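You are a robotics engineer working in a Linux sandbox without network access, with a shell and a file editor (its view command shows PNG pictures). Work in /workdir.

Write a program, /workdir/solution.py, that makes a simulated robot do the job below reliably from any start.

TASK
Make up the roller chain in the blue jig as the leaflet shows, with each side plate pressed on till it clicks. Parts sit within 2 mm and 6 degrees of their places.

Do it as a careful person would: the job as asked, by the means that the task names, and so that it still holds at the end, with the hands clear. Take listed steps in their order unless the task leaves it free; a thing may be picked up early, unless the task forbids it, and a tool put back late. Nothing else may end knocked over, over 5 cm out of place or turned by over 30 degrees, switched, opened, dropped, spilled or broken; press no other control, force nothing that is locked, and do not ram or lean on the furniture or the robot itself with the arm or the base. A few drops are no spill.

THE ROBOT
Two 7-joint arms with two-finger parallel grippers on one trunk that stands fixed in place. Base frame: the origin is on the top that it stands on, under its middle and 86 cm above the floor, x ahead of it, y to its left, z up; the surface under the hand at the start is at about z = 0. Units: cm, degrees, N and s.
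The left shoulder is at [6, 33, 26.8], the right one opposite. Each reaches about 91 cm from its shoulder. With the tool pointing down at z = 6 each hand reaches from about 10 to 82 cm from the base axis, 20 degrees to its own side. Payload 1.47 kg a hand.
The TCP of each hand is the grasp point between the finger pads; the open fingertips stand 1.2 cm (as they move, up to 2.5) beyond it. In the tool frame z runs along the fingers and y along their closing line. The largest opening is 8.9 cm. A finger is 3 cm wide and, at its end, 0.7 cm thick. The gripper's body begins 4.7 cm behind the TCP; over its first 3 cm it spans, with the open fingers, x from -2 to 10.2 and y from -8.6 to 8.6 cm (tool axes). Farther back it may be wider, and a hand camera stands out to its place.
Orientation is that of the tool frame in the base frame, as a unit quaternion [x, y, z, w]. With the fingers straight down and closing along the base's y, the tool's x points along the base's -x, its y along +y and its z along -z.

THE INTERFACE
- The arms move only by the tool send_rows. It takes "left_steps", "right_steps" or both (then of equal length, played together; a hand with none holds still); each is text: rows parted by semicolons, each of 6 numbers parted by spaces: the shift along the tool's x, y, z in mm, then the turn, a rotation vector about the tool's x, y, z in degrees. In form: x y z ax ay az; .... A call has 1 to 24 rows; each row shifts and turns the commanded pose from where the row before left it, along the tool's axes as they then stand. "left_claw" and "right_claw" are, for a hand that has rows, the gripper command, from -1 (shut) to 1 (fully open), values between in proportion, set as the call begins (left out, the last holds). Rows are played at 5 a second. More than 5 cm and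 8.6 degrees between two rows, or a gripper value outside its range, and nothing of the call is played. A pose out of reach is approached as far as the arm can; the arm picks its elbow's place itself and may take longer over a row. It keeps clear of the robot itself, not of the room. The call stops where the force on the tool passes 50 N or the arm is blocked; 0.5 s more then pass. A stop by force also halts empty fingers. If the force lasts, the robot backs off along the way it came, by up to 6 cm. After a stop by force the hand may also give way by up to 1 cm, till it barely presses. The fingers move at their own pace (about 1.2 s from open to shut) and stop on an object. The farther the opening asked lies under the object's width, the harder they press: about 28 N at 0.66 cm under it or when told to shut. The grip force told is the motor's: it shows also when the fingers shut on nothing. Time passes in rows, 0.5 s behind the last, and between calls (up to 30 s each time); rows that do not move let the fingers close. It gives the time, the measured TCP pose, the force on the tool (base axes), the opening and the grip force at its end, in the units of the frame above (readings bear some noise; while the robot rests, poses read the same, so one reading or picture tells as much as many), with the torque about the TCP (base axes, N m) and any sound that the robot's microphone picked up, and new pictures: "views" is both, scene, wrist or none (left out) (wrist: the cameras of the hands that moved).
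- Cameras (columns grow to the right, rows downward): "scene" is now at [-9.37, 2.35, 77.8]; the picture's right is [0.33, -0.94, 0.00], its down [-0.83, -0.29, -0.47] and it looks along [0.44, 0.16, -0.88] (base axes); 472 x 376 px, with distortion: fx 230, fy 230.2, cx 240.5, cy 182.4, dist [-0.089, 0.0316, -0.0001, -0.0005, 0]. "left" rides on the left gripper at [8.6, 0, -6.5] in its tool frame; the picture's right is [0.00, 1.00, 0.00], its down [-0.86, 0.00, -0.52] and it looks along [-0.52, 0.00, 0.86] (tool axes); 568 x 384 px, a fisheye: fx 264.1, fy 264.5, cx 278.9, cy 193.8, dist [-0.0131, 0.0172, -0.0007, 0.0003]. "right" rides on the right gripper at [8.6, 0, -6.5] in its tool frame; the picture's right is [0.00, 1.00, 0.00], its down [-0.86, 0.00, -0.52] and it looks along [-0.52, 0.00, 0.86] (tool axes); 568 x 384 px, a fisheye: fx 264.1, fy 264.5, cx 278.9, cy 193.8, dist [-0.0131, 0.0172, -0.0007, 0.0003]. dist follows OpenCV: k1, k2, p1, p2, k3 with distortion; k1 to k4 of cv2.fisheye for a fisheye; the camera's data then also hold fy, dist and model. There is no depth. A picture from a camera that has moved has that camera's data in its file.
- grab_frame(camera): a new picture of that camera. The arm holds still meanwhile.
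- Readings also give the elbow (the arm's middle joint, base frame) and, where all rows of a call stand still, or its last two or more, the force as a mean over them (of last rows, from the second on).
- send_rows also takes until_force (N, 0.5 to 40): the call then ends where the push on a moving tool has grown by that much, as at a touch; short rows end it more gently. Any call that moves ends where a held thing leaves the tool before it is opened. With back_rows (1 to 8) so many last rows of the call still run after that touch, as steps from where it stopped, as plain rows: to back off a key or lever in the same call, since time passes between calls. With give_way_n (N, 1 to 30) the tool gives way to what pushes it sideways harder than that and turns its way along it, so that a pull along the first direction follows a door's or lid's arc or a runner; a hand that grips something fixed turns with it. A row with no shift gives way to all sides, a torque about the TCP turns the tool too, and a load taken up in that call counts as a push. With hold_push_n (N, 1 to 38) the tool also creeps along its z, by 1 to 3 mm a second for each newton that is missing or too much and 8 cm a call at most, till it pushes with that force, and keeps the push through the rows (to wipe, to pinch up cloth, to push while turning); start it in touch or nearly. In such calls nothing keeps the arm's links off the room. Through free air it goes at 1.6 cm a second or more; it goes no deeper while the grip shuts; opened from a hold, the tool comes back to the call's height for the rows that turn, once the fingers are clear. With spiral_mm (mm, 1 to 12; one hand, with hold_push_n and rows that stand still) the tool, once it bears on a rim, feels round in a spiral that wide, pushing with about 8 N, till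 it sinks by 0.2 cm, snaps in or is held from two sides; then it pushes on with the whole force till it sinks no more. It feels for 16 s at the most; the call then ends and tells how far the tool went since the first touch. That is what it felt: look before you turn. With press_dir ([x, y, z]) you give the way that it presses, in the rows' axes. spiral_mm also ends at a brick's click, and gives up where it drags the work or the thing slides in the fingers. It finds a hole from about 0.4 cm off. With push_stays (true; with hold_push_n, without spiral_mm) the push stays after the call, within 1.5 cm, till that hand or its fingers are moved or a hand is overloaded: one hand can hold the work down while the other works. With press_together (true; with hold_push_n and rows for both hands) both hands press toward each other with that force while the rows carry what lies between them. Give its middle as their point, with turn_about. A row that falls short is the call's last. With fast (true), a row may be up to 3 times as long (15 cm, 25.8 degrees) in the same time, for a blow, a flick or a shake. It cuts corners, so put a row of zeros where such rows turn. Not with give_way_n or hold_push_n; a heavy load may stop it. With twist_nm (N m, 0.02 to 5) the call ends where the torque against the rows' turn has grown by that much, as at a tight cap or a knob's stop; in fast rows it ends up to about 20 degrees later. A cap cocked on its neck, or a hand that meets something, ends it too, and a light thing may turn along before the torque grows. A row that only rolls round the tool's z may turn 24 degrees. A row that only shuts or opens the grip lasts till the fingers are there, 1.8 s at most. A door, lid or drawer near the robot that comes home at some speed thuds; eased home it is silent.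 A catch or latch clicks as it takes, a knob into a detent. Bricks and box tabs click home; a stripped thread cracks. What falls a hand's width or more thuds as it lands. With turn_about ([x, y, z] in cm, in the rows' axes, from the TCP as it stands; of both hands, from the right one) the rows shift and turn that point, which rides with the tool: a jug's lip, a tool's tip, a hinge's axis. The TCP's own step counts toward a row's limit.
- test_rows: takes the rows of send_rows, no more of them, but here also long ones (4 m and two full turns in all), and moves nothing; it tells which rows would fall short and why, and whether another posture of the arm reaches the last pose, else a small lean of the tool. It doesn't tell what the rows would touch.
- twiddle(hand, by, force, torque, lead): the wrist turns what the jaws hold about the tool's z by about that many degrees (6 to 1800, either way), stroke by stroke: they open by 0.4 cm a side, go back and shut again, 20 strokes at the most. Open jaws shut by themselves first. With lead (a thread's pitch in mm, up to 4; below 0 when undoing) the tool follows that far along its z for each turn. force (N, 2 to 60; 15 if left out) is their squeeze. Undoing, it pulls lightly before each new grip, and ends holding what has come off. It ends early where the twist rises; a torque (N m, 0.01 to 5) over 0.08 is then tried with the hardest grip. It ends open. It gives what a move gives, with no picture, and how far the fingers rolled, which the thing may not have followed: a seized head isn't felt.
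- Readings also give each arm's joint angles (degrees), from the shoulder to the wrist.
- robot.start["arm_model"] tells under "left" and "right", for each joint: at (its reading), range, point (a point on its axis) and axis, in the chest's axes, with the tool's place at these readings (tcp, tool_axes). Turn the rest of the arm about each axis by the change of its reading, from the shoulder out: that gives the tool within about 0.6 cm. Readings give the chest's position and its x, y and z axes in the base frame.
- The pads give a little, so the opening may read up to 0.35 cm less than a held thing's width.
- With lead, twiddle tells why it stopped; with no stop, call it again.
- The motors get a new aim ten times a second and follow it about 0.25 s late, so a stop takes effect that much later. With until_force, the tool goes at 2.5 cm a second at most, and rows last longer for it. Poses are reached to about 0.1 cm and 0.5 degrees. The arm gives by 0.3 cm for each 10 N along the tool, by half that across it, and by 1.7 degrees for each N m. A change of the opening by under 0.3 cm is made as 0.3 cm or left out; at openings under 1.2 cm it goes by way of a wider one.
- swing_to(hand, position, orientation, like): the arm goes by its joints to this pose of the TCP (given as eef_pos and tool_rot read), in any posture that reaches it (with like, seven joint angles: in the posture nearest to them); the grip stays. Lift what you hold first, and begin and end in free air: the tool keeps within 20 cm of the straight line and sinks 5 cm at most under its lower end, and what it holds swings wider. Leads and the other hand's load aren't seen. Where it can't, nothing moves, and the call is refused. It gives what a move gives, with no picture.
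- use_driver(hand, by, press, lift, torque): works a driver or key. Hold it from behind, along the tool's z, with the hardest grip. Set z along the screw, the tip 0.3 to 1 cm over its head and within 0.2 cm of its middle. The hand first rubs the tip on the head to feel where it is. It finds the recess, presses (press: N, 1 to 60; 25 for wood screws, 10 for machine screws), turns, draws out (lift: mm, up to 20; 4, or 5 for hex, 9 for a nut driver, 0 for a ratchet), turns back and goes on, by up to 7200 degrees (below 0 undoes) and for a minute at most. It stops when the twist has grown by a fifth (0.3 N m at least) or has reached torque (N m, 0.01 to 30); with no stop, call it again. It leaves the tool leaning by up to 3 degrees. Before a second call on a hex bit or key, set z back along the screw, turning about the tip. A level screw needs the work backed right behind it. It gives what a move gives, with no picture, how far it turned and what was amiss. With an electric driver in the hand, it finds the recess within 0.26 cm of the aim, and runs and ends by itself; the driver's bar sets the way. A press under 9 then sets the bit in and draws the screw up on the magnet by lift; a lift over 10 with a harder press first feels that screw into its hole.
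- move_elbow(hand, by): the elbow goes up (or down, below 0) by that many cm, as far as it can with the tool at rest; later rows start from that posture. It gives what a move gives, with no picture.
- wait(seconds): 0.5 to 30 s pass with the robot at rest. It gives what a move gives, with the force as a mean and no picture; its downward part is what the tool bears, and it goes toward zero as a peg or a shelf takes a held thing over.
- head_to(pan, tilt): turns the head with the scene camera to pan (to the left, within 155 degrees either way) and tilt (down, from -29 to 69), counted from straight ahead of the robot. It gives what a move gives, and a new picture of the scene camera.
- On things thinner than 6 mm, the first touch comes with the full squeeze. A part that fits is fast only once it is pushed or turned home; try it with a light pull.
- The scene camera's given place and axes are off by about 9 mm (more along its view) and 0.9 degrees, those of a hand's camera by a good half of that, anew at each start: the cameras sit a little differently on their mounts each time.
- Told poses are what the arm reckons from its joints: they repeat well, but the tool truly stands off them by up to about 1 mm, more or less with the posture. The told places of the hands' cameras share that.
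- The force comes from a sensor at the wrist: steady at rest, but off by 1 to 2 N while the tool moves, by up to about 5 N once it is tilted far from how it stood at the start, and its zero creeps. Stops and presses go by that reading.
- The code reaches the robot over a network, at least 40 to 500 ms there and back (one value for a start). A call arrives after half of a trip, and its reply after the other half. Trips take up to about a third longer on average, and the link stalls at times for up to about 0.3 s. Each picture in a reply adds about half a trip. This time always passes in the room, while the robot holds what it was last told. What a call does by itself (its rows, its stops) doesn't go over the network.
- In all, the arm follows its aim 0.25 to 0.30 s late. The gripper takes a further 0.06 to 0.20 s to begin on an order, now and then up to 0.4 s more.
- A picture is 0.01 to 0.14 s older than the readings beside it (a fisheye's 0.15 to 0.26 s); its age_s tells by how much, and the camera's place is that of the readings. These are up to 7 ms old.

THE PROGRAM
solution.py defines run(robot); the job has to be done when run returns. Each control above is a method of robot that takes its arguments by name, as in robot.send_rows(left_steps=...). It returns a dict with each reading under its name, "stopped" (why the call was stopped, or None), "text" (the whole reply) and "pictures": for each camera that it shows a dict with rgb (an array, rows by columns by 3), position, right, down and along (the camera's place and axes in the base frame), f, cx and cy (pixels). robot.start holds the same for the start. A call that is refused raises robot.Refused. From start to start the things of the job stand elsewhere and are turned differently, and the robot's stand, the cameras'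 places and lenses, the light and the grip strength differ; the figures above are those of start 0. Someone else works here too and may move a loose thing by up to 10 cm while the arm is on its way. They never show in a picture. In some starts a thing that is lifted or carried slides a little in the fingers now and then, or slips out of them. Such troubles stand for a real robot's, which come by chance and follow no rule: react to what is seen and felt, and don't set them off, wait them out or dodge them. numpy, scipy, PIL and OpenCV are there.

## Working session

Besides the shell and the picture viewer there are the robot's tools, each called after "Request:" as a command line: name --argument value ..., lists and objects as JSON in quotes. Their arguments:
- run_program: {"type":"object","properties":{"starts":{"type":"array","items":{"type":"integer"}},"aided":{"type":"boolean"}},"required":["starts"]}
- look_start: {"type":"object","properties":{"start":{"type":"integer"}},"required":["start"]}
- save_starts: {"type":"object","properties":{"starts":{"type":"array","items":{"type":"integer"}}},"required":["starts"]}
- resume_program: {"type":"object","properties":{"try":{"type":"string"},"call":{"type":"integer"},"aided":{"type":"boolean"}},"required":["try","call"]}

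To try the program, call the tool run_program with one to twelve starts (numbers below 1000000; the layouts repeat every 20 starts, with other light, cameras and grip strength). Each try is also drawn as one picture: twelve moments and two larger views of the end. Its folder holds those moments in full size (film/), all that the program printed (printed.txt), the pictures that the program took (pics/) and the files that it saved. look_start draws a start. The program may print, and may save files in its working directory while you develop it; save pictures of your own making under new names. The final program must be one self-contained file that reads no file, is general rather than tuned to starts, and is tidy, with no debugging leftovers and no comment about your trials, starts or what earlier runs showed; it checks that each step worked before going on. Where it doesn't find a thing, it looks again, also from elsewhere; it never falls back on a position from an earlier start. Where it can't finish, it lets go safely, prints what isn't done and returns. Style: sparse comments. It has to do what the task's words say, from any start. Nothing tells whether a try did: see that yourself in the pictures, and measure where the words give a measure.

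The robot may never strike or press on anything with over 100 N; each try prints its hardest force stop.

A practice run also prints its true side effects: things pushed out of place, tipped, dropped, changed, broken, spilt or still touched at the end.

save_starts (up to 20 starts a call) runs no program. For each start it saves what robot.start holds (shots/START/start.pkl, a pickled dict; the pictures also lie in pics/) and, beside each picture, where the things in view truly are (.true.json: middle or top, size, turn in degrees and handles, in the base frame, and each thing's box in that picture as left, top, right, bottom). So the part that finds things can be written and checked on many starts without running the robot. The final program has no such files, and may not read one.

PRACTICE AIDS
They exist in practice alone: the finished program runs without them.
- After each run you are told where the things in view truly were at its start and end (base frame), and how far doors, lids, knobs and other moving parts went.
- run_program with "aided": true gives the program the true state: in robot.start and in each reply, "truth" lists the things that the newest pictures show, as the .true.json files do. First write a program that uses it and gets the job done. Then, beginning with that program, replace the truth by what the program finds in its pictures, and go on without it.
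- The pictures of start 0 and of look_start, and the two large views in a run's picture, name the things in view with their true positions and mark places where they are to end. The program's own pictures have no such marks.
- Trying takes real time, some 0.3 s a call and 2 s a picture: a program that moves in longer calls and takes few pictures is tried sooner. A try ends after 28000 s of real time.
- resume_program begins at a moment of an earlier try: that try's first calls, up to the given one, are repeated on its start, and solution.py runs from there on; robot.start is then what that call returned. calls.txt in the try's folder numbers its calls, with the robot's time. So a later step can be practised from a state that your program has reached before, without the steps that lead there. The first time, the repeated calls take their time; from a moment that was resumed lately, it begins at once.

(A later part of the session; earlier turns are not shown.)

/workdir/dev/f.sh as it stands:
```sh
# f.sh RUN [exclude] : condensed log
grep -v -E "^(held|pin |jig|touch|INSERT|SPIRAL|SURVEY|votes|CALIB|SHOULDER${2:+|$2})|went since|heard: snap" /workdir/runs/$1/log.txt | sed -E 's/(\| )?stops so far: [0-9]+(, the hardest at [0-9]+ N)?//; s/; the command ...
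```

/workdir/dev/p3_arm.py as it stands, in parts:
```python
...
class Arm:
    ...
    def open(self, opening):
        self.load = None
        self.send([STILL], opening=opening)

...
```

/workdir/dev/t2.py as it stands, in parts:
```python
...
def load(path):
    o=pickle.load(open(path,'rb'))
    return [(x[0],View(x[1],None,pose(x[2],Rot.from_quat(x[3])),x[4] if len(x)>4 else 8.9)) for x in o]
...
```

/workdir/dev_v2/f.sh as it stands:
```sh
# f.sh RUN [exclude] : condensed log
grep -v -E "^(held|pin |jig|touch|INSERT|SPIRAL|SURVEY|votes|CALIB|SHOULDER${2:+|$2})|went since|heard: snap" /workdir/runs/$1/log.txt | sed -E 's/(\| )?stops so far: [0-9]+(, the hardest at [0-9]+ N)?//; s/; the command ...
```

```bash
cd /workdir && sed -i 's#s/; the commanded pose is now the measured one//#s/; the commanded pose is now the measured one//; s/(\\| )?hardest press of base, trunk or arm so far: [0-9]+ N//#' dev/f.sh && sed -i 's/cut -c1-150$/cut -c1-150 | head -70/' dev/f.sh && python3 - <<'EOF'
import json,glob
seen={}
for f in glob.glob('shots/*/pics/*.true.json')+glob.glob('shots/*/*.true.json'):
    st=f.split('/')[1]
    if st not in ('1','2','4','5','start1','start2'): continue
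    d=json.load(open(f)); d=d if isinstance(d,list) else d.get('things',d)
    for t in d:
        n=t.get('name')
        if n not in seen and not any(w in n for w in('nut','link','side plate')): seen[n]=1; print(n,{k:v for k,v in t.items() if k in('middle','top','size','turn','handles')})
EOF
```

```text
bottom second sixteen-drawer parts cabinet drawer {'handles': [[53.0, 49.9, 40.4]]}
bottom left sixteen-drawer parts cabinet drawer {'handles': [[53.0, 59.6, 40.4]]}
bottom third sixteen-drawer parts cabinet drawer {'handles': [[53.0, 40.2, 40.4]]}
chain jig {'size': [23.0, 6.0, 3.1]}
bottom right sixteen-drawer parts cabinet drawer {'handles': [[53.0, 30.5, 40.4]]}
chain leaflet {'size': [42.0, 20.2, 26.0]}
paint can lid {'size': [7.9, 7.9, 0.4]}
```

```bash
cd /workdir && wc -l dev/p*.py && cat dev/build.sh && cat dev/p1_vision.py
```

```text
   40 dev/p0_debug.py
  396 dev/p1_vision.py
  219 dev/p2_find.py
  260 dev/p3_arm.py
  609 dev/p4_job.py
 1524 total
cd /workdir
if [ "$1" = final ]; then cat dev/p[1-9]_*.py | grep -v '#D$' > solution.py; else cat dev/p[1-9]_*.py dev/p0_debug.py > solution.py; fi
if [ "$1" = sab ]; then echo "SABOTAGE = $2  #D" >> solution.py; fi
python3 -m py_compile solution.py && wc -l solution.py
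"""Make up the roller chain in the blue jig: pin links, roller links, then side plates.

Lengths are in cm. A pose is a 4 x 4 matrix. A part's x runs along its length, its z along its
pins or holes, and its origin is the middle of its underside.
"""
import cv2
import numpy as np
from scipy.ndimage import map_coordinates
from scipy.spatial import cKDTree
from scipy.spatial.transform import Rotation as Rot

inv = np.linalg.inv
norm = np.linalg.norm

PITCH = 2.54
THICK = 0.32
PIN_LENGTH = 3.25
ROLLER_HEIGHT = 2.23
JIG_HEIGHT = 1.5
POST_HEIGHT = 1.6
STAND_HEIGHT = 0.8
UP = np.array([0.0, 0.0, 1.0])


# ---------------------------------------------------------------- poses

def pose(p=(0, 0, 0), rotation=None):
    T = np.eye(4)
    T[:3, 3] = p
    if rotation is not None:
        T[:3, :3] = rotation.as_matrix()
    return T


def shift(x=0.0, y=0.0, z=0.0):
    return pose((x, y, z))


def turn(axis, degrees):
    return pose(rotation=Rot.from_euler(axis, degrees, degrees=True))


def from_vector(v):
    return pose(v[:3], Rot.from_rotvec(v[3:], degrees=True))


def to_vector(T):
    return np.r_[T[:3, 3], Rot.from_matrix(T[:3, :3]).as_rotvec(degrees=True)]


def apply(T, points):
    return points @ T[:3, :3].T + T[:3, 3]


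def heading(T):
    return np.degrees(np.arctan2(T[1, 0], T[0, 0]))


def tilt(T):
    return np.degrees(np.arccos(np.clip(T[2, 2], -1, 1)))


def level(p, yaw):
    return pose(p) @ turn('z', yaw)


def wrap(angle, period=360.0):
    return (angle + period / 2) % period - period / 2


def unit(v):
    return v / (norm(v, axis=-1, keepdims=True) + 1e-12)


def fingertip(opening):
    """How far the fingertips stand beyond the TCP."""
    return 2.52 - 0.0277 * (opening - 2.0) ** 2


def finger_boxes(opening):
    """Low and high corners of the boxes that the finger on the tool's +y side fills."""
    gap, tip = opening / 2, fingertip(opening)
    return np.array([((-1.55, gap + 0.06, tip - 4.5), (1.55, gap + 0.85, tip + 0.05)),
                     ((-1.4, gap + 0.5, tip - 4.5), (1.4, gap + 1.65, tip - 1.3)),
                     ((-1.9, gap + 0.06, -6.0), (1.9, gap + 3.0, tip - 3.6)),
                     ((-1.9, gap + 2.0, -6.0), (1.9, gap + 5.5, tip - 4.6))])


def grid(*axes):
    return np.stack(np.meshgrid(*axes), -1).reshape(-1, len(axes)).astype(float)


def span(low, high, step):
    return np.linspace(low, high, int(np.ceil((high - low) / step)) + 1)


# ---------------------------------------------------------------- shapes

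def circle(x, radius, count):
    a = (np.arange(count) + 0.5) * 2 * np.pi / count
    out = np.stack([np.cos(a), np.sin(a), 0 * a], 1)
    return out * radius + [x, 0, 0], out


def polygon(corners, spacing):
    """Points and outward normals along the sides of an anticlockwise polygon."""
    corners = np.c_[corners, np.zeros(len(corners))]
    points, normals = [], []
    for a, b in zip(corners, np.roll(corners, -1, 0)):
        count = max(2, int(norm(b - a) / spacing))
        points += [a + (b - a) * t for t in (np.arange(count) + 1) / (count + 1)]
        normals += [np.cross(unit(b - a), UP)] * count
    return np.array(points), np.array(normals)


def rims(points, normals, z0, z1, eye):
    """The edges of an upright wall that may show, with their tangents."""
    near, far = (z1, z0) if eye[2] > (z0 + z1) / 2 else (z0, z1)
    sight = eye - points - near * UP
    facing = (sight * normals).sum(1)
    width = (z1 - z0) * facing / (sight ** 2).sum(1)
    crease = (facing <= 0) | (width > 0.011)
    tangents = np.cross(UP, normals)
    return (np.r_[points[crease] + near * UP, points[facing > 0] + far * UP],
            np.r_[tangents[crease], tangents[facing > 0]])


class Plate:
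    """A figure-of-eight link plate."""

    def __init__(self, radius, waist, z0, holes):
        self.radius, self.waist, self.z0, self.z1 = radius, waist, z0, z0 + THICK
        self.arc = (PITCH ** 2 / 4 + waist ** 2 - radius ** 2) / (2 * (radius - waist))
        self.join = PITCH / 2 * self.arc / (radius + self.arc)
        lobe, out = circle(PITCH / 2, radius, 32)
        keep = lobe[:, 0] > self.join
        x = np.linspace(-0.8, 0.8, 7)
        y = np.sqrt(self.arc ** 2 - x ** 2)
        side = np.stack([x, waist + self.arc - y, 0 * x], 1)
        half = np.r_[lobe[keep], side], np.r_[out[keep], np.stack([-x, y, 0 * x], 1) / self.arc]
        self.outline = [np.r_[h, -h] for h in half]
        self.holes = [circle(x, 0.42, 16) for x in (-PITCH / 2, PITCH / 2) if holes]
        flat = [lobe, -lobe, np.r_[side[3:4], -side[3:4]] + [[[-1, 0, 0]], [[1, 0, 0]]]]
        self.hulls = [np.r_[f.reshape(-1, 3) + self.z0 * UP, f.reshape(-1, 3) + self.z1 * UP] for f in flat]

    def inside(self, P):
        x, y, z = abs(P[..., 0]), abs(P[..., 1]), P[..., 2]
        lobe = np.hypot(x - PITCH / 2, y) < self.radius
        middle = (x < self.join) & (y < self.waist + x * x / (2 * self.arc))
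        return (lobe | middle) & (z > self.z0 + 0.02) & (z < self.z1 - 0.02)

    def edges(self, eye):
        found = [rims(*self.outline, self.z0, self.z1, eye)]
        face = self.z1 if eye[2] > self.z0 else self.z0
        found += [(p + face * UP, np.cross(UP, n)) for p, n in self.holes if abs(unit(eye)[2]) > 0.3]
        return found


class Rod:
    """A pin, post or roller; tip is the radius of its chamfered end's face."""

    def __init__(self, x, radius, z0, z1, tip=None):
        self.x, self.radius, self.z0, self.z1, self.tip = x, radius, z0, z1, tip
        ring = circle(x, radius, 16)[0]
        self.hulls = [np.concatenate([ring + z * UP for z in span(z0, z1, 0.5)])]

    def inside(self, P):
        return ((np.hypot(P[..., 0] - self.x, P[..., 1]) < self.radius - 0.03)
                & (P[..., 2] > self.z0) & (P[..., 2] < self.z1 - 0.06))

    def edges(self, eye):
        sight = (eye - [self.x, 0, 0]) * [1, 1, 0]
        found = []
        if norm(sight) > 0.15 * abs(eye[2]):
            across = np.cross(UP, unit(sight)) * self.radius
            axis = np.arange(self.z0 + 0.2, self.z1 - 0.15, 0.25)[:, None] * UP + [self.x, 0, 0]
            found += [(axis + s * across, np.tile(UP, (len(axis), 1))) for s in (-1, 1)]
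        if self.tip:
            points, normals = circle(self.x, self.tip, 16)
            shown = (normals @ sight < 0) | (eye[2] > self.z1 + 0.3 * norm(sight))
            found.append((points[shown] + self.z1 * UP, np.cross(UP, normals[shown])))
        return found


class JigPlate:
    """The jig's blue top with its three pockets; the origin is the middle of its top face."""

    def __init__(self):
        a, b, c = 2.355, 1.09, 0.52
        pocket = np.array([(c - a, -b), (a - c, -b), (a, c - b), (a, b - c),
                           (a - c, b), (c - a, b), (-a, b - c), (-a, c - b)])
        self.walls = [polygon([(-11.5, -3), (11.5, -3), (11.5, 3), (-11.5, 3)], 0.6)]
        self.hulls = []
        for x in (-2 * PITCH, 0, 2 * PITCH):
            points, normals = polygon(pocket + [x, 0], 0.3)
            self.walls.append((points, -normals))
            self.hulls.append(points)

    def inside(self, P):
        x, y, z = abs(P[..., 0]), abs(P[..., 1]), P[..., 2]
        pocket = (x < 7.5) & (y < 1.15) & (z > -THICK - 0.02)
        return (x < 11.4) & (y < 2.9) & (z < -0.02) & (z > -JIG_HEIGHT) & ~pocket

    def edges(self, eye):
        return [rims(points, normals, -THICK, 0, eye) for points, normals in self.walls]


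class Shape:
    """Solids that make one thing; its hulls outline what of it has the colour."""

    def __init__(self, name, colour, width, height, solids):
        self.name, self.colour, self.width, self.height, self.solids = name, colour, width, height, solids
        self.middle = UP * height / 2
        self.hulls = [h for s in solids for h in s.hulls]
        self.points = np.concatenate(self.hulls)

    def inside(self, P):
        return np.any([s.inside(P) for s in self.solids], 0)

    def overlap(self, T, things):
        """The share of the shape that would lie inside the things, were it at T."""
        body = grid(*[span(low + 0.1, high - 0.1, 0.15) for low, high in zip(self.points.min(0), self.points.max(0))])
        body = apply(T, body[self.inside(body)])
        return np.any([shape.inside(apply(inv(U), body)) for shape, U in things], 0).mean()

    def edges(self, eye):
        found = [e for s in self.solids for e in s.edges(eye)]
        return np.concatenate([e[0] for e in found]), np.concatenate([e[1] for e in found])


ENDS = (-PITCH / 2, PITCH / 2)
PIN_LINK = Shape('pin link', 'grey', 0.8, PIN_LENGTH,
                 [Plate(1.04, 0.86, 0, False)] + [Rod(x, 0.397, THICK, PIN_LENGTH, 0.32) for x in ENDS])
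ROLLER_LINK = Shape('roller link', 'grey', 2.4, ROLLER_HEIGHT,
                    [Plate(1.2, 0.99, z, True) for z in (0, ROLLER_HEIGHT - THICK)]
                    + [Rod(x, 0.794, THICK, ROLLER_HEIGHT - THICK) for x in ENDS])
SIDE_PLATE = Shape('side plate', 'brass', 2.05, THICK, [Plate(1.04, 0.86, 0, True)])
JIG = Shape('jig', 'grey', 6, 0, [JigPlate()] + [Rod(7 * x, 0.397, 0, POST_HEIGHT, 0.32) for x in ENDS])


# ---------------------------------------------------------------- pictures

def camera_pose(picture):
    axes = np.array([picture['right'], picture['down'], picture['along']]).T
    return pose(picture['position'], Rot.from_matrix(axes))


class View:
    """One picture. The mount is the camera's true pose relative to its told one."""

    def __init__(self, picture, mount=None, tool=None, opening=None):
        self.picture, self.tool, self.opening = picture, tool, opening
        self.told = camera_pose(picture)
        self.mount = np.eye(4) if mount is None else mount
        self.rgb = picture['rgb'].astype(np.float32)
        self.K = np.array([[picture['f'], 0, picture['cx']], [0, picture['fy'], picture['cy']], [0, 0, 1.0]])
        self.dist = np.array(picture['dist'], float)
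        soft = cv2.GaussianBlur(self.rgb, (0, 0), 0.6)
        red, green, blue = np.moveaxis(soft, 2, 0)
        self.channels = [(red + green + blue) / 3, (blue - red) * 0.7, (green - (red + blue) / 2) * 0.7]
        self.blueness = np.log((blue + 8) / (red + 8))
        grain = abs(self.channels[0] - cv2.blur(self.channels[0], (3, 3)))
        self.noise = 1.0 + 4 * float(np.median(grain[60:-60, 100:-100]))

    @property
    def camera(self):
        return self.told @ self.mount

    def project(self, points, camera=None):
        q = apply(inv(self.camera if camera is None else camera), points)
        r = np.hypot(q[..., 0], q[..., 1]) + 1e-9
        angle = np.arctan2(r, q[..., 2])
        scale = angle * np.polyval(np.r_[self.dist[3::-1], 1], angle ** 2) / r
        return q[..., :2] * scale[..., None] * self.K[[0, 1], [0, 1]] + self.K[:2, 2]

    def on_plane(self, pixels, z):
        """Where the pixels' rays meet the level plane at z."""
        pixels = np.asarray(pixels, float).reshape(-1, 1, 2)
        undistort = cv2.fisheye.undistortPoints if self.picture['model'] == 'fisheye' else cv2.undistortPoints
        rays = np.c_[undistort(pixels, self.K, self.dist)[:, 0], np.ones(len(pixels))] @ self.camera[:3, :3].T
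        eye = self.camera[:3, 3]
        return eye + rays * ((z - eye[2]) / np.minimum(rays[:, 2], -1e-3))[:, None]

    def in_frame(self, pixels):
        rows, columns = self.rgb.shape[:2]
        u, v = pixels[..., 0], pixels[..., 1]
        return ((u > 4) & (u < columns - 5) & (v > 4) & (v < rows - 25)
                & (norm(pixels - self.K[:2, 2], axis=-1) < 0.485 * columns))

    def sees(self, points, things=()):
        """Which points are in the frame and hidden neither by the fingers nor by the things."""
        eye = self.camera[:3, 3]
        seen = self.in_frame(self.project(points))
        origin = apply(inv(self.tool), eye)
        rays = apply(inv(self.tool), points) - origin + 1e-9
        boxes = finger_boxes(self.opening)
        for low, high in np.r_[boxes, boxes * [1, -1, 1]]:
            a, b = (low - origin) / rays, (high - origin) / rays
            enter, leave = np.minimum(a, b).max(1), np.maximum(a, b).min(1)
            seen &= ~((enter < leave) & (enter < 1))
        path = points[:, None] + unit(eye - points)[:, None] * np.arange(0.12, 6, 0.2)[:, None]
        for shape, T in things:
            seen &= ~shape.inside(apply(inv(T), path)).any(1)
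        return seen

    def contour(self, shape, T, others=()):
        """The shape's visible edge points in its own frame, their pixels and their normals there."""
        points, tangents = shape.edges(apply(inv(T), self.camera[:3, 3]))
        seen = self.sees(apply(T, points), [(shape, T), *others])
        points, tangents = points[seen], tangents[seen]
        pixels = self.project(apply(T, points))
        along = unit(self.project(apply(T, points + 0.01 * tangents)) - pixels)
        return points, pixels, along[:, ::-1] * [1, -1]

    def find_edges(self, pixels, normals, reach):
        """Distance along each normal to the likeliest edge, and that edge's clearness from 0 to 1."""
        steps = np.arange(-reach - 1.25, reach + 1.26, 0.25)
        line = pixels[:, None] + steps[:, None] * normals[:, None]
        band = line[..., None, :] + np.array([-1.3, 0, 1.3])[:, None] * (normals[:, ::-1] * [1, -1])[:, None, None]
        slope = 0
        for channel in self.channels:
            profile = map_coordinates(channel, [band[..., 1], band[..., 0]], order=1, mode='nearest').mean(2)
            slope = slope + (profile[:, 6:] - profile[:, :-6]) ** 2
        slope, steps = np.sqrt(slope), steps[5:-5]
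        before, here, after = slope[:, :-4], slope[:, 2:-2], slope[:, 4:]
        peak = (here >= slope[:, 1:-3]) & (here >= slope[:, 3:-1])
        best = (peak * np.sqrt(here) * np.exp(-(steps / reach) ** 2)).argmax(1)
        i = np.arange(len(best)), best
        fine = 0.25 * (after[i] - before[i]) / np.maximum(2 * here[i] - before[i] - after[i], 1e-3)
        clear = peak[i] * np.clip((here[i] / self.noise - 0.7) / 1.8, 0, 1)
        return steps[best] + np.clip(fine, -0.2, 0.2), clear

    def agreement(self, shape, T, others=()):
        """The share of the shape's visible edges that the picture shows where they should be."""
        points, pixels, normals = self.contour(shape, T, others)
        if len(points) < 20:
            return 0.0
        offset, clear = self.find_edges(pixels, normals, 2.0)
        return float(np.mean(clear * np.exp(-(offset / 1.1) ** 4)))

    def silhouette(self, hulls):
        mask = np.zeros(self.rgb.shape[:2], np.uint8)
        for hull in hulls:
            corners = np.round(self.project(hull) * 8).astype(np.int32)
            cv2.fillConvexPoly(mask, cv2.convexHull(corners), 1, shift=3)
        return mask

    def covers(self, shape, T):
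        return self.silhouette([apply(T, h) for h in shape.hulls])

    def share(self, mask, shape, T):
        """How much of the shape's silhouette the mask fills."""
        cover = self.covers(shape, T) > 0
        return mask[cover].sum() / max(cover.sum(), 1)


def fit(views, shape, start, slack, others=(), reaches=(5, 3, 2, 1.5, 1.5), frame=None, calibrate=False):
    """Move the shape till its edges lie on the pictures' edges.

    Slack says how far start may be off, along and about the axes of frame (the shape's own if left
    out). With calibrate the views' common camera mount is fitted too.
    """
    slack = np.r_[slack, [1.0] * 3 + [1.5] * 3 if calibrate else []]
    free = np.flatnonzero(slack)
    x, mount = np.zeros(12), views[0].mount
    frame = start @ pose(shape.middle) if frame is None else frame

    def placed(x):
        return frame @ from_vector(x[:6]) @ inv(frame) @ start

    def misses(x):
        T, fitted = placed(x), mount @ from_vector(x[6:])
        return np.concatenate([((v.project(apply(T, points), v.told @ fitted) - goal) * normals).sum(1)
                               for v, points, goal, normals, _ in marks])

    for reach in reaches:
        marks = []
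        for view in views:
            points, pixels, normals = view.contour(shape, placed(x), others)
            if len(points):
                offset, clear = view.find_edges(pixels, normals, reach)
                marks.append((view, points, pixels + normals * offset[:, None], normals, clear))
        if not marks:
            break
        clear = np.concatenate([m[4] for m in marks])
        miss = misses(x)
        slopes = np.stack([(misses(x + 0.01 * np.eye(12)[k]) - miss) / 0.01 for k in free], 1)
        step, stiffness = np.zeros(len(free)), slack[free] ** -2.0
        for _ in range(5):
            weighted = slopes.T * clear / (1 + ((miss + slopes @ step) / (0.3 * reach)) ** 2)
            step = -np.linalg.solve(weighted @ slopes + np.diag(stiffness), weighted @ miss + stiffness * x[free])
        x[free] += step
        if calibrate:
            for view in views:
                view.mount = mount @ from_vector(x[6:])
    return placed(x)
```

```bash
cd /workdir && cat dev/p2_find.py
```

```text
# ---------------------------------------------------------------- finding things

def find_jig(view, z):
    """Misfits and rough poses of the jig-sized blue patches in the picture, were they at height z."""
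    blue = cv2.blur(view.blueness, (3, 3)) - np.median(view.blueness).clip(-0.2, 0.1) > 0.6
    blue = cv2.morphologyEx(blue.astype(np.uint8), cv2.MORPH_OPEN, np.ones((2, 2), np.uint8))
    count, labels = cv2.connectedComponents(blue)
    found = []
    for k in range(1, count):
        pixels = np.argwhere(labels == k)[:, ::-1]
        if len(pixels) < 200:
            continue
        points = view.on_plane(pixels, z)[:, :2].astype(np.float32)
        middle, (length, width), yaw = cv2.minAreaRect(points)
        if length < width:
            length, width, yaw = width, length, yaw + 90
        misfit = abs(np.log(length / 23.3)) + 0.5 * abs(np.log(max(width, 0.1) / 6.4))
        if misfit < 0.35:
            found.append((misfit, level([*middle, z], 90 + wrap(yaw - 90, 180))))
    return sorted(found, key=lambda f: f[0])


class Part:
    def __init__(self, shape, T, score=0.0):
        self.shape, self.T, self.score = shape, T, score

    @property
    def middle(self):
        return apply(self.T, self.shape.middle)


class Board:
    """The parts board, laid out from the jig that stands on it."""

    LOW, HIGH = np.array([-30.0, -11.5]), np.array([30.0, 15.5])

    def __init__(self, jig):
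        self.jig = jig
        self.z = jig[2, 3] - JIG_HEIGHT

    def holds(self, points, margin=0.0):
        """Which points are over the board, or within margin of its three open sides."""
        local = apply(inv(self.jig), points)[..., :2]
        return ((local > self.LOW - [margin, 0]) & (local < self.HIGH + margin)).all(-1)

    def over_jig(self, points):
        return (abs(apply(inv(self.jig), points)[..., :2]) < [11.5, 3.0]).all(-1)

    def fixtures(self):
        """Points on the jig, its cleats and the plates' stands."""
        low = STAND_HEIGHT - JIG_HEIGHT
        blocks = [(0, 0, 11.5, 3, 0), (0, 0, 9, 4.3, low), (0, 0, 12.8, 2, low)]
        blocks += [(x, 10.5, 2.4, 0.45, low) for x in (-8.5, 0, 8.5)]
        return apply(self.jig, np.concatenate([grid(x + span(-a, a, 0.5), y + span(-b, b, 0.5), z)
                                               for x, y, a, b, z in blocks]))

    def surroundings(self):
        """Points on the board, on the bench round it and on the leaflet that leans behind it."""
        ground = apply(self.jig, grid(span(-42, 42, 0.7), span(self.LOW[1], 28, 0.7), -JIG_HEIGHT))
        ground[~self.holds(ground, 0.3), 2] = 0.0
        leaflet = grid(span(-26, 22, 0.7), self.LOW[1], span(0, 26, 0.7))
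        leaflet[:, 1] -= 0.39 * leaflet[:, 2]
        return np.r_[ground, apply(self.jig, leaflet - UP * self.jig[2, 3])]

    def coloured(self, view, colour, margin=-0.3):
        """Pixels over the board that are greyer, or yellower, than its wood."""
        rows, columns = view.blueness.shape
        pixels = np.stack(np.meshgrid(np.arange(0, columns, 4), np.arange(0, rows, 4)), -1) + 1.5
        ground = view.on_plane(pixels, self.z)
        near = view.sees(ground) & (norm(ground - view.camera[:3, 3], axis=1) < 36)
        wood, shown = (cv2.resize((near & self.holds(ground, m)).reshape(pixels.shape[:2]).astype(np.uint8),
                                  (columns, rows), interpolation=cv2.INTER_NEAREST) > 0 for m in (-0.3, margin))
        if not wood.any():
            return wood
        tint = cv2.GaussianBlur(view.blueness, (0, 0), 1.0)
        tint = tint - np.percentile(tint[wood], 40)
        return shown & ((tint > 0.22) & (tint < 0.62) if colour == 'grey' else tint < -0.3)

    def jig_mask(self, view):
        corners = grid((0, 1.5), (-3.1, 3.1), (-JIG_HEIGHT, 0))
        blocks = [corners + [x, 0, 0] for x in np.linspace(-11.6, 10.1, 16)]
        chain = [(corners + [x, 0, JIG_HEIGHT]) * [1, 0.42, 2] for x in np.linspace(-10.2, 8.7, 14)]
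        return view.silhouette([apply(self.jig, b) for b in blocks + chain]) > 0

    def unexplained(self, view, colour, things):
        """Pixels of the colour, on or near the board, that none of the things accounts for."""
        hulls = [apply(T, h) for shape, T in things if shape.colour == colour for h in shape.hulls]
        known = cv2.dilate(view.silhouette(hulls), np.ones((5, 5), np.uint8)) > 0
        return opened(self.coloured(view, colour, 8.0) & ~known, 4)


def opened(mask, size):
    return cv2.morphologyEx(mask.astype(np.uint8), cv2.MORPH_OPEN, np.ones((size, size), np.uint8))


def patches(view, mask, z):
    """The mask's patches as (area in square cm, place at height z, pixels), the largest first."""
    count, labels, stats, middles = cv2.connectedComponentsWithStats(mask)
    places = view.on_plane(middles[1:], z) if count > 1 else np.zeros((0, 3))
    areas = stats[1:, cv2.CC_STAT_AREA] * (norm(places - view.camera[:3, 3], axis=1) / view.K[0, 0]) ** 2
    return [(areas[k], places[k], labels == k + 1) for k in np.argsort(-areas) if areas[k] > 1.2]


def edge_field(view, blur, known):
    """Edge direction as a doubled angle, its length saturating with contrast, bar the known things' edges."""
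    slopes = [cv2.Sobel(c, cv2.CV_32F, 1, 0) + 1j * cv2.Sobel(c, cv2.CV_32F, 0, 1) for c in view.channels]
    field = sum(s * s for s in slopes)
    field = field / (abs(field) + (8 * view.noise) ** 2)
    spent = np.zeros(field.shape, np.uint8)
    for shape, T in known:
        for pixel in view.contour(shape, T, known)[1]:
            cv2.circle(spent, tuple(int(v) for v in np.round(pixel)), 2, 1, -1)
    field[spent > 0] = 0
    return cv2.GaussianBlur(field.real, (0, 0), blur) + 1j * cv2.GaussianBlur(field.imag, (0, 0), blur)


def search(views, masks, shape, guesses, shifts, blur, known=()):
    """The guesses, each moved by the shift that best lays it on the pictures' edges and masks, best first."""
    middle = apply(guesses[0], shape.middle)
    fields = [edge_field(v, max(0.8, blur * v.K[0, 0] / norm(middle - v.camera[:3, 3])), known) for v in views]
    moves = [np.round(v.project(middle + shifts) - v.project(middle)).astype(int) for v in views]
    body = shape.middle + 0.8 * (shape.points[::len(shape.points) // 30] - shape.middle)

    def sample(image, at, move):
        at = np.clip(np.round(at).astype(int)[None] + move[:, None], 0, np.array(image.shape[::-1]) - 1)
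        return image[at[..., 1], at[..., 0]]

    found = []
    for T in guesses:
        score = np.zeros(len(shifts))
        for view, mask, field, move in zip(views, masks, fields, moves):
            _, outline, normals = view.contour(shape, T)
            if len(outline) >= 30:
                along = (normals[:, 0] - 1j * normals[:, 1]) ** 2
                score += (sample(field, outline[::2], move) * along[::2]).real.mean(1)
                score += 0.3 * sample(mask, view.project(apply(T, body)), move).mean(1)
        found.append((score.max(), pose(shifts[score.argmax()]) @ T))
    return [T for _, T in sorted(found, key=lambda f: -f[0])]


def settle(views, shape, T, slack=(0.5, 0.5, 0.0, 0.0, 0.0, 8.0), **more):
    """Like fit, but with the slack along and about level axes under the shape."""
    return fit(views, shape, T, slack, frame=level(apply(T, shape.middle), heading(T)), **more)


def resting_poses(shape):
    """How the shape can lie on the board, with its middle over the origin, and how far it can be turned."""
    if shape is SIDE_PLATE:
        return [(shift(z=STAND_HEIGHT), 180), (np.eye(4), 180)]
    if shape is ROLLER_LINK:
        return [(np.eye(4), 180), (shift(0, ROLLER_HEIGHT / 2, 1.2) @ turn('x', 90), 180)]
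    return [(np.eye(4), 180), (shift(0, 1.6, 1.08) @ turn('x', 103), 360)]


def explain(view, mask, patch, shapes, z):
    """The part, resting at height z, that best accounts for one coloured patch of the picture."""
    middle = np.argwhere(patch)[:, ::-1].mean(0)
    shifts = grid(span(-2.1, 2.1, 0.1), span(-2.1, 2.1, 0.1), 0)
    best = None
    for shape in shapes:
        for rest, turns in resting_poses(shape):
            place = view.on_plane(middle, z + apply(rest, shape.middle)[2])[0] * [1, 1, 0] + z * UP
            guesses = [level(place, yaw) @ rest for yaw in range(0, turns, 10)]
            for T in search([view], [mask], shape, guesses, shifts, 0.07)[:2]:
                T = settle([view], shape, T, reaches=(4, 3, 2, 1.5))
                cover = view.covers(shape, T) > 0
                if (cover & patch).sum() <= 0.3 * min(cover.sum(), patch.sum()):
                    continue
                score = view.agreement(shape, T) * min(1.0, 0.4 + 1.5 * mask[cover].mean())
                if best is None or score > best.score:
                    best = Part(shape, T, score)
    return best


def find_parts(view, board, shapes, within=True):
    """The parts of these shapes, all of one colour, that stand upright on the board beside the jig."""
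    mask = board.coloured(view, shapes[0].colour) & ~board.jig_mask(view) & within
    left, found = opened(mask, 2), []
    for _ in range(14):
        for area, place, patch in patches(view, left, board.z + 1)[:1]:
            if area > 16:
                pixels = np.argwhere(patch)
                far = norm(pixels - pixels[norm(pixels - pixels.mean(0), axis=1).argmax()], axis=1)
                patch[tuple(pixels[far > 4.5 * view.K[0, 0] / norm(place - view.camera[:3, 3])].T)] = False
            part = explain(view, mask, patch, shapes, board.z)
            if part is not None and part.score > 0.55:
                found.append(part)
                patch = cv2.dilate(view.covers(part.shape, part.T), np.ones((7, 7), np.uint8)) > 0
            left[patch] = 0
    return [part for part in found if tilt(part.T) < 10]


def find_askew(views, board, shape, place, known):
    """The part near place, however it lies, from views on several sides; None if there is none."""
    fresh = [board.unexplained(view, shape.colour, known) for view in views]
    masks = [0.5 * mask + 0.5 * board.coloured(view, shape.colour, 8.0) for view, mask in zip(views, fresh)]
    spots = place + grid(span(-7, 7, 0.3), span(-7, 7, 0.3), span(-3, 3.6, 0.3))
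    votes = np.mean([map_coordinates(cv2.blur(mask * 1.0, (15, 15)), view.project(spots).T[::-1], order=0).clip(0) ** 0.5
                     for view, mask in zip(views, fresh)], 0)
    peak = (votes * np.exp(-(norm(spots - place, axis=1) / 14) ** 2)).argmax()
    log('votes', votes[peak], apply(inv(board.jig), spots[peak]))  #D
    if votes[peak] < 0.25:
        return None
    place = spots[(votes > 0.85 * votes[peak]) & (norm(spots - spots[peak], axis=1) < 4)].mean(0)
    guesses = [pose(place, Rot.from_euler('xyz', angles, degrees=True)) @ pose(-shape.middle) for angles in
               grid(range(-80, 280 if shape is PIN_LINK else 100, 20), range(-40, 41, 20), range(0, 180, 15))]
    shifts = grid(*[span(-1.5, 1.5, 0.25)] * 3)
    parts = []
    for T in search(views, masks, shape, guesses, shifts, 0.15, known)[:16]:
        T = fit(views, shape, T, [0.5, 0.5, 0.5, 15, 15, 10], known, reaches=(7, 5, 4, 3, 2, 1.5))
        if shape is not PIN_LINK and T[2, 2] < 0:
            T = T @ shift(z=shape.height) @ turn('x', 180)
        new = shape.overlap(T, known) < 0.2 and all(norm((T - U)[:3, 3]) > 1.2 for kind, U in known if kind is shape)
        parts.append(Part(shape, T, new * np.mean([view.agreement(shape, T, known) for view in views])))
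    best = max(parts, key=lambda part: part.score)
    log('askew', shape.name, inv(board.jig) @ pose(best.middle), 'tilt', tilt(best.T), 'up', best.T[:3, 2], 'scores', sorted([p.score for p in parts])[::-3], 'T', best.T)  #D
    return best if best.score > 0.55 else None
```

```bash
cd /workdir && cat dev/p3_arm.py dev/p0_debug.py
```

```text
# ---------------------------------------------------------------- arms

class Trouble(Exception):
    pass


class Dropped(Trouble):
    pass


FINGERS_DOWN = turn('x', 180)
STILL = np.zeros(6)
WIDE = 8.9
TIPPING = 40
HAND_BOXES = np.array([((-2, 0, -7.7), (10.2, 6, -4.7)), ((-4.5, 0, -24), (4.5, 6, -7.7)),
                       ((4.5, 0, -16), (11, 6, -7.7)), ((-12, 0, -36), (9, 9, -24))])


def raised(T, height):
    return shift(z=height) @ T


def tool_at(p, yaw):
    """Fingers down, the camera's side towards yaw."""
    return level(p, yaw) @ FINGERS_DOWN


def clearance(tool, opening, width, points):
    """How far the hand keeps from the points as it closes from opening to width; below 0 it hits them."""
    boxes = np.r_[finger_boxes(opening), HAND_BOXES]
    boxes[0, 0, 1], boxes[0, 1, 2], boxes[3, 1, 1] = width / 2 - 0.1, fingertip(width) - 0.15, opening / 2 + 4.2
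    local = apply(inv(tool), points)
    local[:, 1] = abs(local[:, 1])
    local = local[local[:, 1] < 13]
    return min(np.maximum(low - local, local - high).max(1).min(initial=1.0) for low, high in boxes)


class Arm:
    def __init__(self, robot, side):
        self.robot, self.side = robot, side
        self.mount = np.eye(4)
        self.calibrated = False
        self.load = None
        self.clicks = 0
        self.read(robot.start, fresh=True)
        self.camera = inv(self.T) @ camera_pose(robot.start['pictures'][side])
        self.shoulder = np.array(robot.start['arm_model'][side]['point'][0]) * [1, 1, 0]

    def read(self, reply, fresh=False):
        self.reply = reply
        self.T = pose(reply[self.side + '_eef_pos'], Rot.from_quat(reply[self.side + '_tool_rot']))
        self.opening = reply[self.side + '_grip_width']
        self.force = np.array(reply[self.side + '_contact_force'])
        self.joints = reply[self.side + '_joint angles']
        self.clicks += any(word in str(reply.get('heard')) for word in ('snap', 'click'))
        if fresh:
            self.aim, self.readings = self.T, 1

    def check_load(self):
        if self.load and (self.opening < 0.15 or 'left the tool' in str(self.reply.get('stopped'))):
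            self.load = None
            raise Dropped('a part slipped out of the fingers')

    def azimuth(self, p):
        return np.degrees(np.arctan2(p[1] - self.shoulder[1], p[0] - self.shoulder[0]))

    def twist(self, p, yaw):
        """About how far the last joint stands from its middle with the hand at p, heading yaw."""
        return wrap(yaw - self.azimuth(p))

    def radius(self, p):
        return norm((p - self.shoulder)[..., :2], axis=-1)

    def margin(self, p):
        """How far p lies inside the ring that the hand reaches with its fingers down."""
        return np.minimum(self.radius(p) - 17.0, 72.0 - self.radius(p))

    def within_reach(self, T, margin=7.0):
        out = (T[:3, 3] - self.shoulder) * [1, 1, 0]
        return pose(unit(out) * np.clip(norm(out), 17.0 + margin, 72.0 - margin) - out) @ T

    def steps(self, rows):
        return {self.side + '_steps': '; '.join(' '.join('%.3f' % v for v in np.r_[r[:3] * 10, r[3:]]) for r in rows)}

    def send(self, rows, opening=None, **options):
        """Play the rows; returns why they were stopped, if they were."""
        if opening is not None:
            options[self.side + '_claw'] = float(np.clip(2 * opening / WIDE - 1, -1, 1))
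        before, stopped = self.aim, None
        while rows and not stopped:
            self.read(self.robot.send_rows(**self.steps(rows[:24]), **options))
            log_reply(self)  #D
            for row in rows[:24]:
                self.aim = self.aim @ from_vector(row)
            rows, stopped = rows[24:], self.reply['stopped']
        # The joints stick a little, so the commanded pose is reckoned from several readings.
        off = to_vector(inv(self.aim) @ self.T)
        astray = norm(off[:3]) > 0.2 or norm(off[3:]) > 1
        if stopped or norm(self.force) < 3 or norm(off[:3]) > 0.2 + 0.04 * norm(self.force):
            fresh = stopped or astray or norm((self.aim - before)[:3, 3]) > 6
            self.readings = 1 if fresh else min(self.readings + 1, 4)
            self.aim = self.aim @ from_vector(off / self.readings)
        self.check_load()
        return stopped

    def rows_through(self, goals, step, swing=8):
        rows, here = [], self.aim
        for goal in goals:
            travel, spin = goal[:3, 3] - here[:3, 3], to_vector(inv(here) @ goal)[3:]
            count = int(max(1, np.ceil(norm(travel) / step), np.ceil(norm(spin) / swing)))
            last = here
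            for share in np.arange(1, count + 1) / count:
                T = pose(travel * share) @ here @ from_vector(np.r_[0, 0, 0, spin * share])
                rows.append(to_vector(inv(last) @ T))
                last = T
            here = goal
        return rows

    def move(self, *goals, step=3.5, pause=0, **options):
        """Go through the poses in straight lines; returns whether the last was reached."""
        stopped = self.send(self.rows_through(goals, step) + [STILL] * pause, **options)
        off = to_vector(inv(goals[-1]) @ self.T)
        return not stopped and norm(off[:3]) < 0.5 and norm(off[3:]) < 2

    def route(self, goal, clear):
        """Up to the height clear, across, and down to the goal, never twisting past the wrist's stop."""
        height = max(clear, min(self.T[2, 3], goal[2, 3]))
        start, end = (raised(T, max(0.0, height - T[2, 3])) for T in (self.aim, goal))
        way = [start] if height > self.aim[2, 3] + 0.05 else []
        twists = [self.twist(T[:3, 3], heading(T)) for T in (start, end)]
        if norm((end - start)[:2, 3]) > 10 or abs(twists[1] - twists[0]) > 90:
            middle = self.within_reach(pose((start + end)[:3, 3] / 2), min(7.0, self.margin(end[:3, 3]) + 3))[:3, 3]
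            way.append(tool_at(middle, self.azimuth(middle) + np.mean(twists)))
        if height > goal[2, 3] + 0.05:
            way.append(end)
        return way + [goal]

    def reaches(self, goal, clear):
        rows = self.rows_through(self.route(goal, clear), step=20, swing=40)
        return 'every row is in reach' in self.robot.test_rows(**self.steps(rows))['text']

    def travel(self, goal, clear, **options):
        if self.T[2, 3] > clear - 0.5 and abs(self.joints[2]) > 30 and self.margin(self.T[:3, 3]) > 3:
            self.read(self.robot.move_elbow(hand=self.side, by=25), fresh=True)
        return self.move(*self.route(goal, clear), **options)

    def turn_shoulder(self, angle):
        """With the hand at rest, bring the first joint to this angle by turning the third against it."""
        like = list(self.joints)
        like[0], like[2] = angle, like[2] + like[0] - angle
        self.read(self.robot.swing_to(hand=self.side, position=self.reply[self.side + '_eef_pos'],
                                      orientation=self.reply[self.side + '_tool_rot'], like=like), fresh=True)
        log('SHOULDER', like, self.joints)  #D

    def descend(self, depth, force, step=0.125):
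        """Feel straight down; returns whether something was touched."""
        count = int(np.clip(np.ceil(depth / step), 1, 24))
        row = np.r_[self.T[:3, :3].T @ (-UP * depth / count), 0, 0, 0]
        return bool(self.send([row] * count, until_force=force))

    def rise(self, height, step=1.5):
        self.move(raised(self.aim, height), step=step)

    def close_on(self, goal, low):
        """Ease the fingers round a part, if it lies low till they touch the ground, and shut them."""
        self.move(goal, step=0.25, until_force=5)
        if norm((self.T - goal)[:3, 3]) > 0.3:
            return False
        if low:
            self.descend(0.35, 2.5, step=0.05)
        self.send([STILL], opening=0)
        return True

    def weigh(self):
        self.read(self.robot.wait(seconds=0.5))
        return -self.force[2]

    def open(self, opening):
        self.load = None
        self.send([STILL], opening=opening)

    def look(self):
        self.read(self.robot.wait(seconds=0.5))
        self.check_load()
        picture = self.robot.grab_frame(camera=self.side)['pictures'][self.side]
        view = View(picture, self.mount, camera_pose(picture) @ inv(self.camera), self.opening)
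        log_view(self, view)  #D
        return view


class Load:
    """A part in the fingers: its pose in the tool's frame and, given a view, how it looked when taken."""

    def __init__(self, shape, tool, T, view=None):
        self.shape, self.held = shape, inv(tool) @ T
        if view is not None:
            self.agreement, self.seen = view.agreement(shape, T), self.measure(view)

    def measure(self, view):
        T = view.tool @ self.held
        return inv(T) @ settle([view], self.shape, T, (0.3, 0.03, 0.3, 0, 5, 0.3), reaches=(4, 3, 2, 1.5))

    def slid(self, view):
        T = view.tool @ self.held
        points, _, normals = view.contour(self.shape, T)
        now, then = (view.project(apply(T @ offset, points)) for offset in (self.measure(view), self.seen))
        pixels = np.sqrt(np.mean(((now - then) * normals).sum(1) ** 2))
        log('held', self.shape.name[0], self.agreement, view.agreement(self.shape, T), 'px', pixels)  #D
        return pixels > 0.6 or view.agreement(self.shape, T) < 0.7 * self.agreement

    def tool_for(self, T):
        """The upright tool pose that puts the part at T."""
        yaw = heading(T @ inv(self.held))
        return tool_at(T[:3, 3] - apply(tool_at((0, 0, 0), yaw), self.held[:3, 3]), yaw)

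    def tilt_at(self, pitch):
        angle = tilt(FINGERS_DOWN @ turn('y', pitch) @ self.held)
        return angle if self.shape is PIN_LINK else min(angle, 180 - angle)

    def righting_pitch(self):
        """How far to pitch the hand so that the part, let go, comes to stand upright; 0 if it cannot."""
        pitch = min(range(-15, 56, 5), key=lambda pitch: max(self.tilt_at(pitch), 20) + 0.1 * abs(pitch))
        return pitch if self.tilt_at(pitch) < TIPPING else 0


def pinches(part, frame, obstacles):
    """Ways to take the part with the tool turned like frame: merit, tool pose, opening and width gripped."""
    load = Load(part.shape, frame, part.T)
    askew = max(load.tilt_at(load.righting_pitch()), 25)
    x, y, z = local = apply(load.held, part.shape.points).T
    for along, tip in grid(span(-1.8, 1.8, 0.6), z.max() - np.arange(-0.24, 2.1, 0.15)):
        padded = (abs(x - along) < 1.4) & (z < tip - 0.03)
        if padded.sum() < 8:
            continue
        low, high = y[padded].min(), y[padded].max()
        ends = np.array([local[:, padded & (abs(y - side) < 0.08)].mean(1) for side in (low, high)])
        bite = min((tip - ends[:, 2]).min(), (1.5 - abs(ends[:, 0] - along)).min(), 0.6)
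        skew = np.degrees(np.arctan2(norm((ends[1] - ends[0])[::2]), high - low))
        lever = abs(ends[:, 0].mean())
        opening = 2 * abs(y[z < tip + 0.1] - (low + high) / 2).max() + 1.0
        tool = frame @ shift(along, (low + high) / 2, tip - fingertip(high - low))
        room = min(clearance(tool, opening, high - low, obstacles), 0.25)
        merit = (10 * room + 3 * bite - 10 * max(0.2 - bite, 0) - 0.05 * max(skew, 10) - 0.1 * (abs(along) + lever)
                 - 0.13 * min(askew, TIPPING) - 0.01 * (180 - tilt(frame)))
        _notes[tool.tobytes()] = dict(merit=merit, yaw=heading(frame), pitch=tilt(frame) - 180, along=along, room=room, bite=bite, skew=skew, askew=askew, w=high - low)  #D
        if room > -0.05 and bite > 0.05:
            yield merit, tool, opening, high - low


def best_pinches(arm, part, obstacles):
    """The best way to take a part, however it lies, for each attitude of the hand; the best of all first."""
    obstacles = obstacles[norm(obstacles - part.middle, axis=1) < 40]
    found = []
    for yaw, pitch in grid(heading(part.T) + np.arange(4) * 90, (12, 0, -12, -24)):
        if abs(arm.twist(part.middle, yaw)) < 170:
            ways = pinches(part, tool_at(part.middle, yaw) @ turn('y', pitch), obstacles)
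            found += sorted(ways, key=lambda way: -way[0])[:1]
    return [way[1:] for way in sorted(found, key=lambda way: -way[0])]
import json as _json, sys as _sys, time as _time  #D
_log = open('log.txt', 'w'); _views = open('views.jsonl', 'w'); _count = [0, 0]  #D
def _fmt(a):  #D
    if isinstance(a, np.ndarray) and a.shape == (4, 4): a = to_vector(a)  #D
    if isinstance(a, (np.ndarray, list, tuple)): return '[' + ' '.join(_fmt(b) for b in a) + ']'  #D
    return '%.2f' % a if isinstance(a, (float, np.floating)) else str(a)  #D
def log(*a): print(*[_fmt(b) for b in a], file=_log, flush=True)  #D
def log_reply(arm):  #D
    r = arm.reply; _count[1] = r['t']  #D
    extra = [l for l in r['text'].split('\n') if not l.startswith(('t:', 'left_', 'right_', 'chest', 'head pan', 'left joints', 'right joints')) and 'changed by as much' not in l]  #D
    if extra: log('  NOTE t=%.1f' % r['t'], _sys._getframe(2).f_code.co_name, arm.T[:3, 3], ' | '.join(extra)[:200])  #D
def log_view(arm, view):  #D
    log('  view', _count[0], 't=%.1f' % arm.reply['t'], _sys._getframe(2).f_code.co_name, arm.side, 'w', arm.opening, 'q', *[int(q) for q in arm.joints]); _count[0] += 1  #D
    print(_json.dumps(dict(tool=view.tool.tolist(), opening=view.opening, mount=view.mount.tolist(), by=_sys._getframe(2).f_code.co_name)), file=_views, flush=True)  #D
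_notes = {}  #D
def log_case(shape, place, known):  #D
    with open('cases.jsonl', 'a') as f: print(_json.dumps(dict(end=_count[0], shape=shape.name, place=list(place), known=[(s.name, T.tolist()) for s, T in known])), file=f)  #D
SABOTAGE = FLIP = ()  #D
_rng = []  #D
def sabotage(job, shape, x):  #D
    if not SABOTAGE: return  #D
    if not _rng: _rng.extend([np.random.default_rng(int(job.robot.start['pictures']['left']['rgb'].sum())), set()])  #D
    rng, done = _rng; arm = job.arm; k = STEPS.index((shape, x))  #D
    if k in done or k not in SABOTAGE: return  #D
    if k in FLIP:  #D
        done.add(k); arm.rise(1.0); job.unsure = True; log('SABOTAGE flip'); job.hand_over(); job.set_down(); raise Dropped('test')  #D
    done.add(k); kind = rng.choice(KINDS[shape.name[0]]); load = arm.load  #D
    here = apply(inv(job.jig), arm.T[:3, 3]); pitch = roll = 0; yaw = rng.uniform(-25, 25); h = 3.8  #D
    if kind == 'stand': p = here[:2] + [rng.uniform(-1.5, 1.5), rng.choice([-1, 1]) * rng.uniform(.6, 1.4)]; h = 2  #D
    if kind == 'jig': p = [x + rng.uniform(-3, 3), rng.uniform(-2, 2)]  #D
    if kind == 'edge': p = [x + rng.uniform(-3, 3), rng.choice([-1, 1]) * rng.uniform(2.7, 4.8)]  #D
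    if kind == 'topple': p = [np.sign(here[0]) * 15.5, rng.uniform(-4, 8)]; roll = rng.choice([-1, 1]) * 55; h = 7  #D
    if kind == 'other':  #D
        o = [q for q in job.loose if q.shape is not SIDE_PLATE] or job.loose or [Part(shape, job.jig)]; p = apply(inv(job.jig), o[rng.integers(len(o))].middle)[:2] + rng.uniform(-1.8, 1.8, 2)  #D
    T = job.facing(job.jig @ level([*p, h], yaw), heading(arm.T)); arm.rise(1.0)  #D
    goal = load.tool_for(T); arm.travel(goal, job.jig[2, 3] + 7.5)  #D
    if roll: arm.move(goal @ turn('x', roll))  #D
    arm.open(WIDE); log('SABOTAGE', shape.name, kind, p, yaw); arm.move(raised(goal, 3))  #D
    raise Dropped('test')  #D
KINDS = dict(p=['jig', 'edge', 'topple', 'other'], r=['jig', 'jig', 'edge', 'topple', 'other'], s=['stand', 'stand', 'jig', 'edge'])  #D
```

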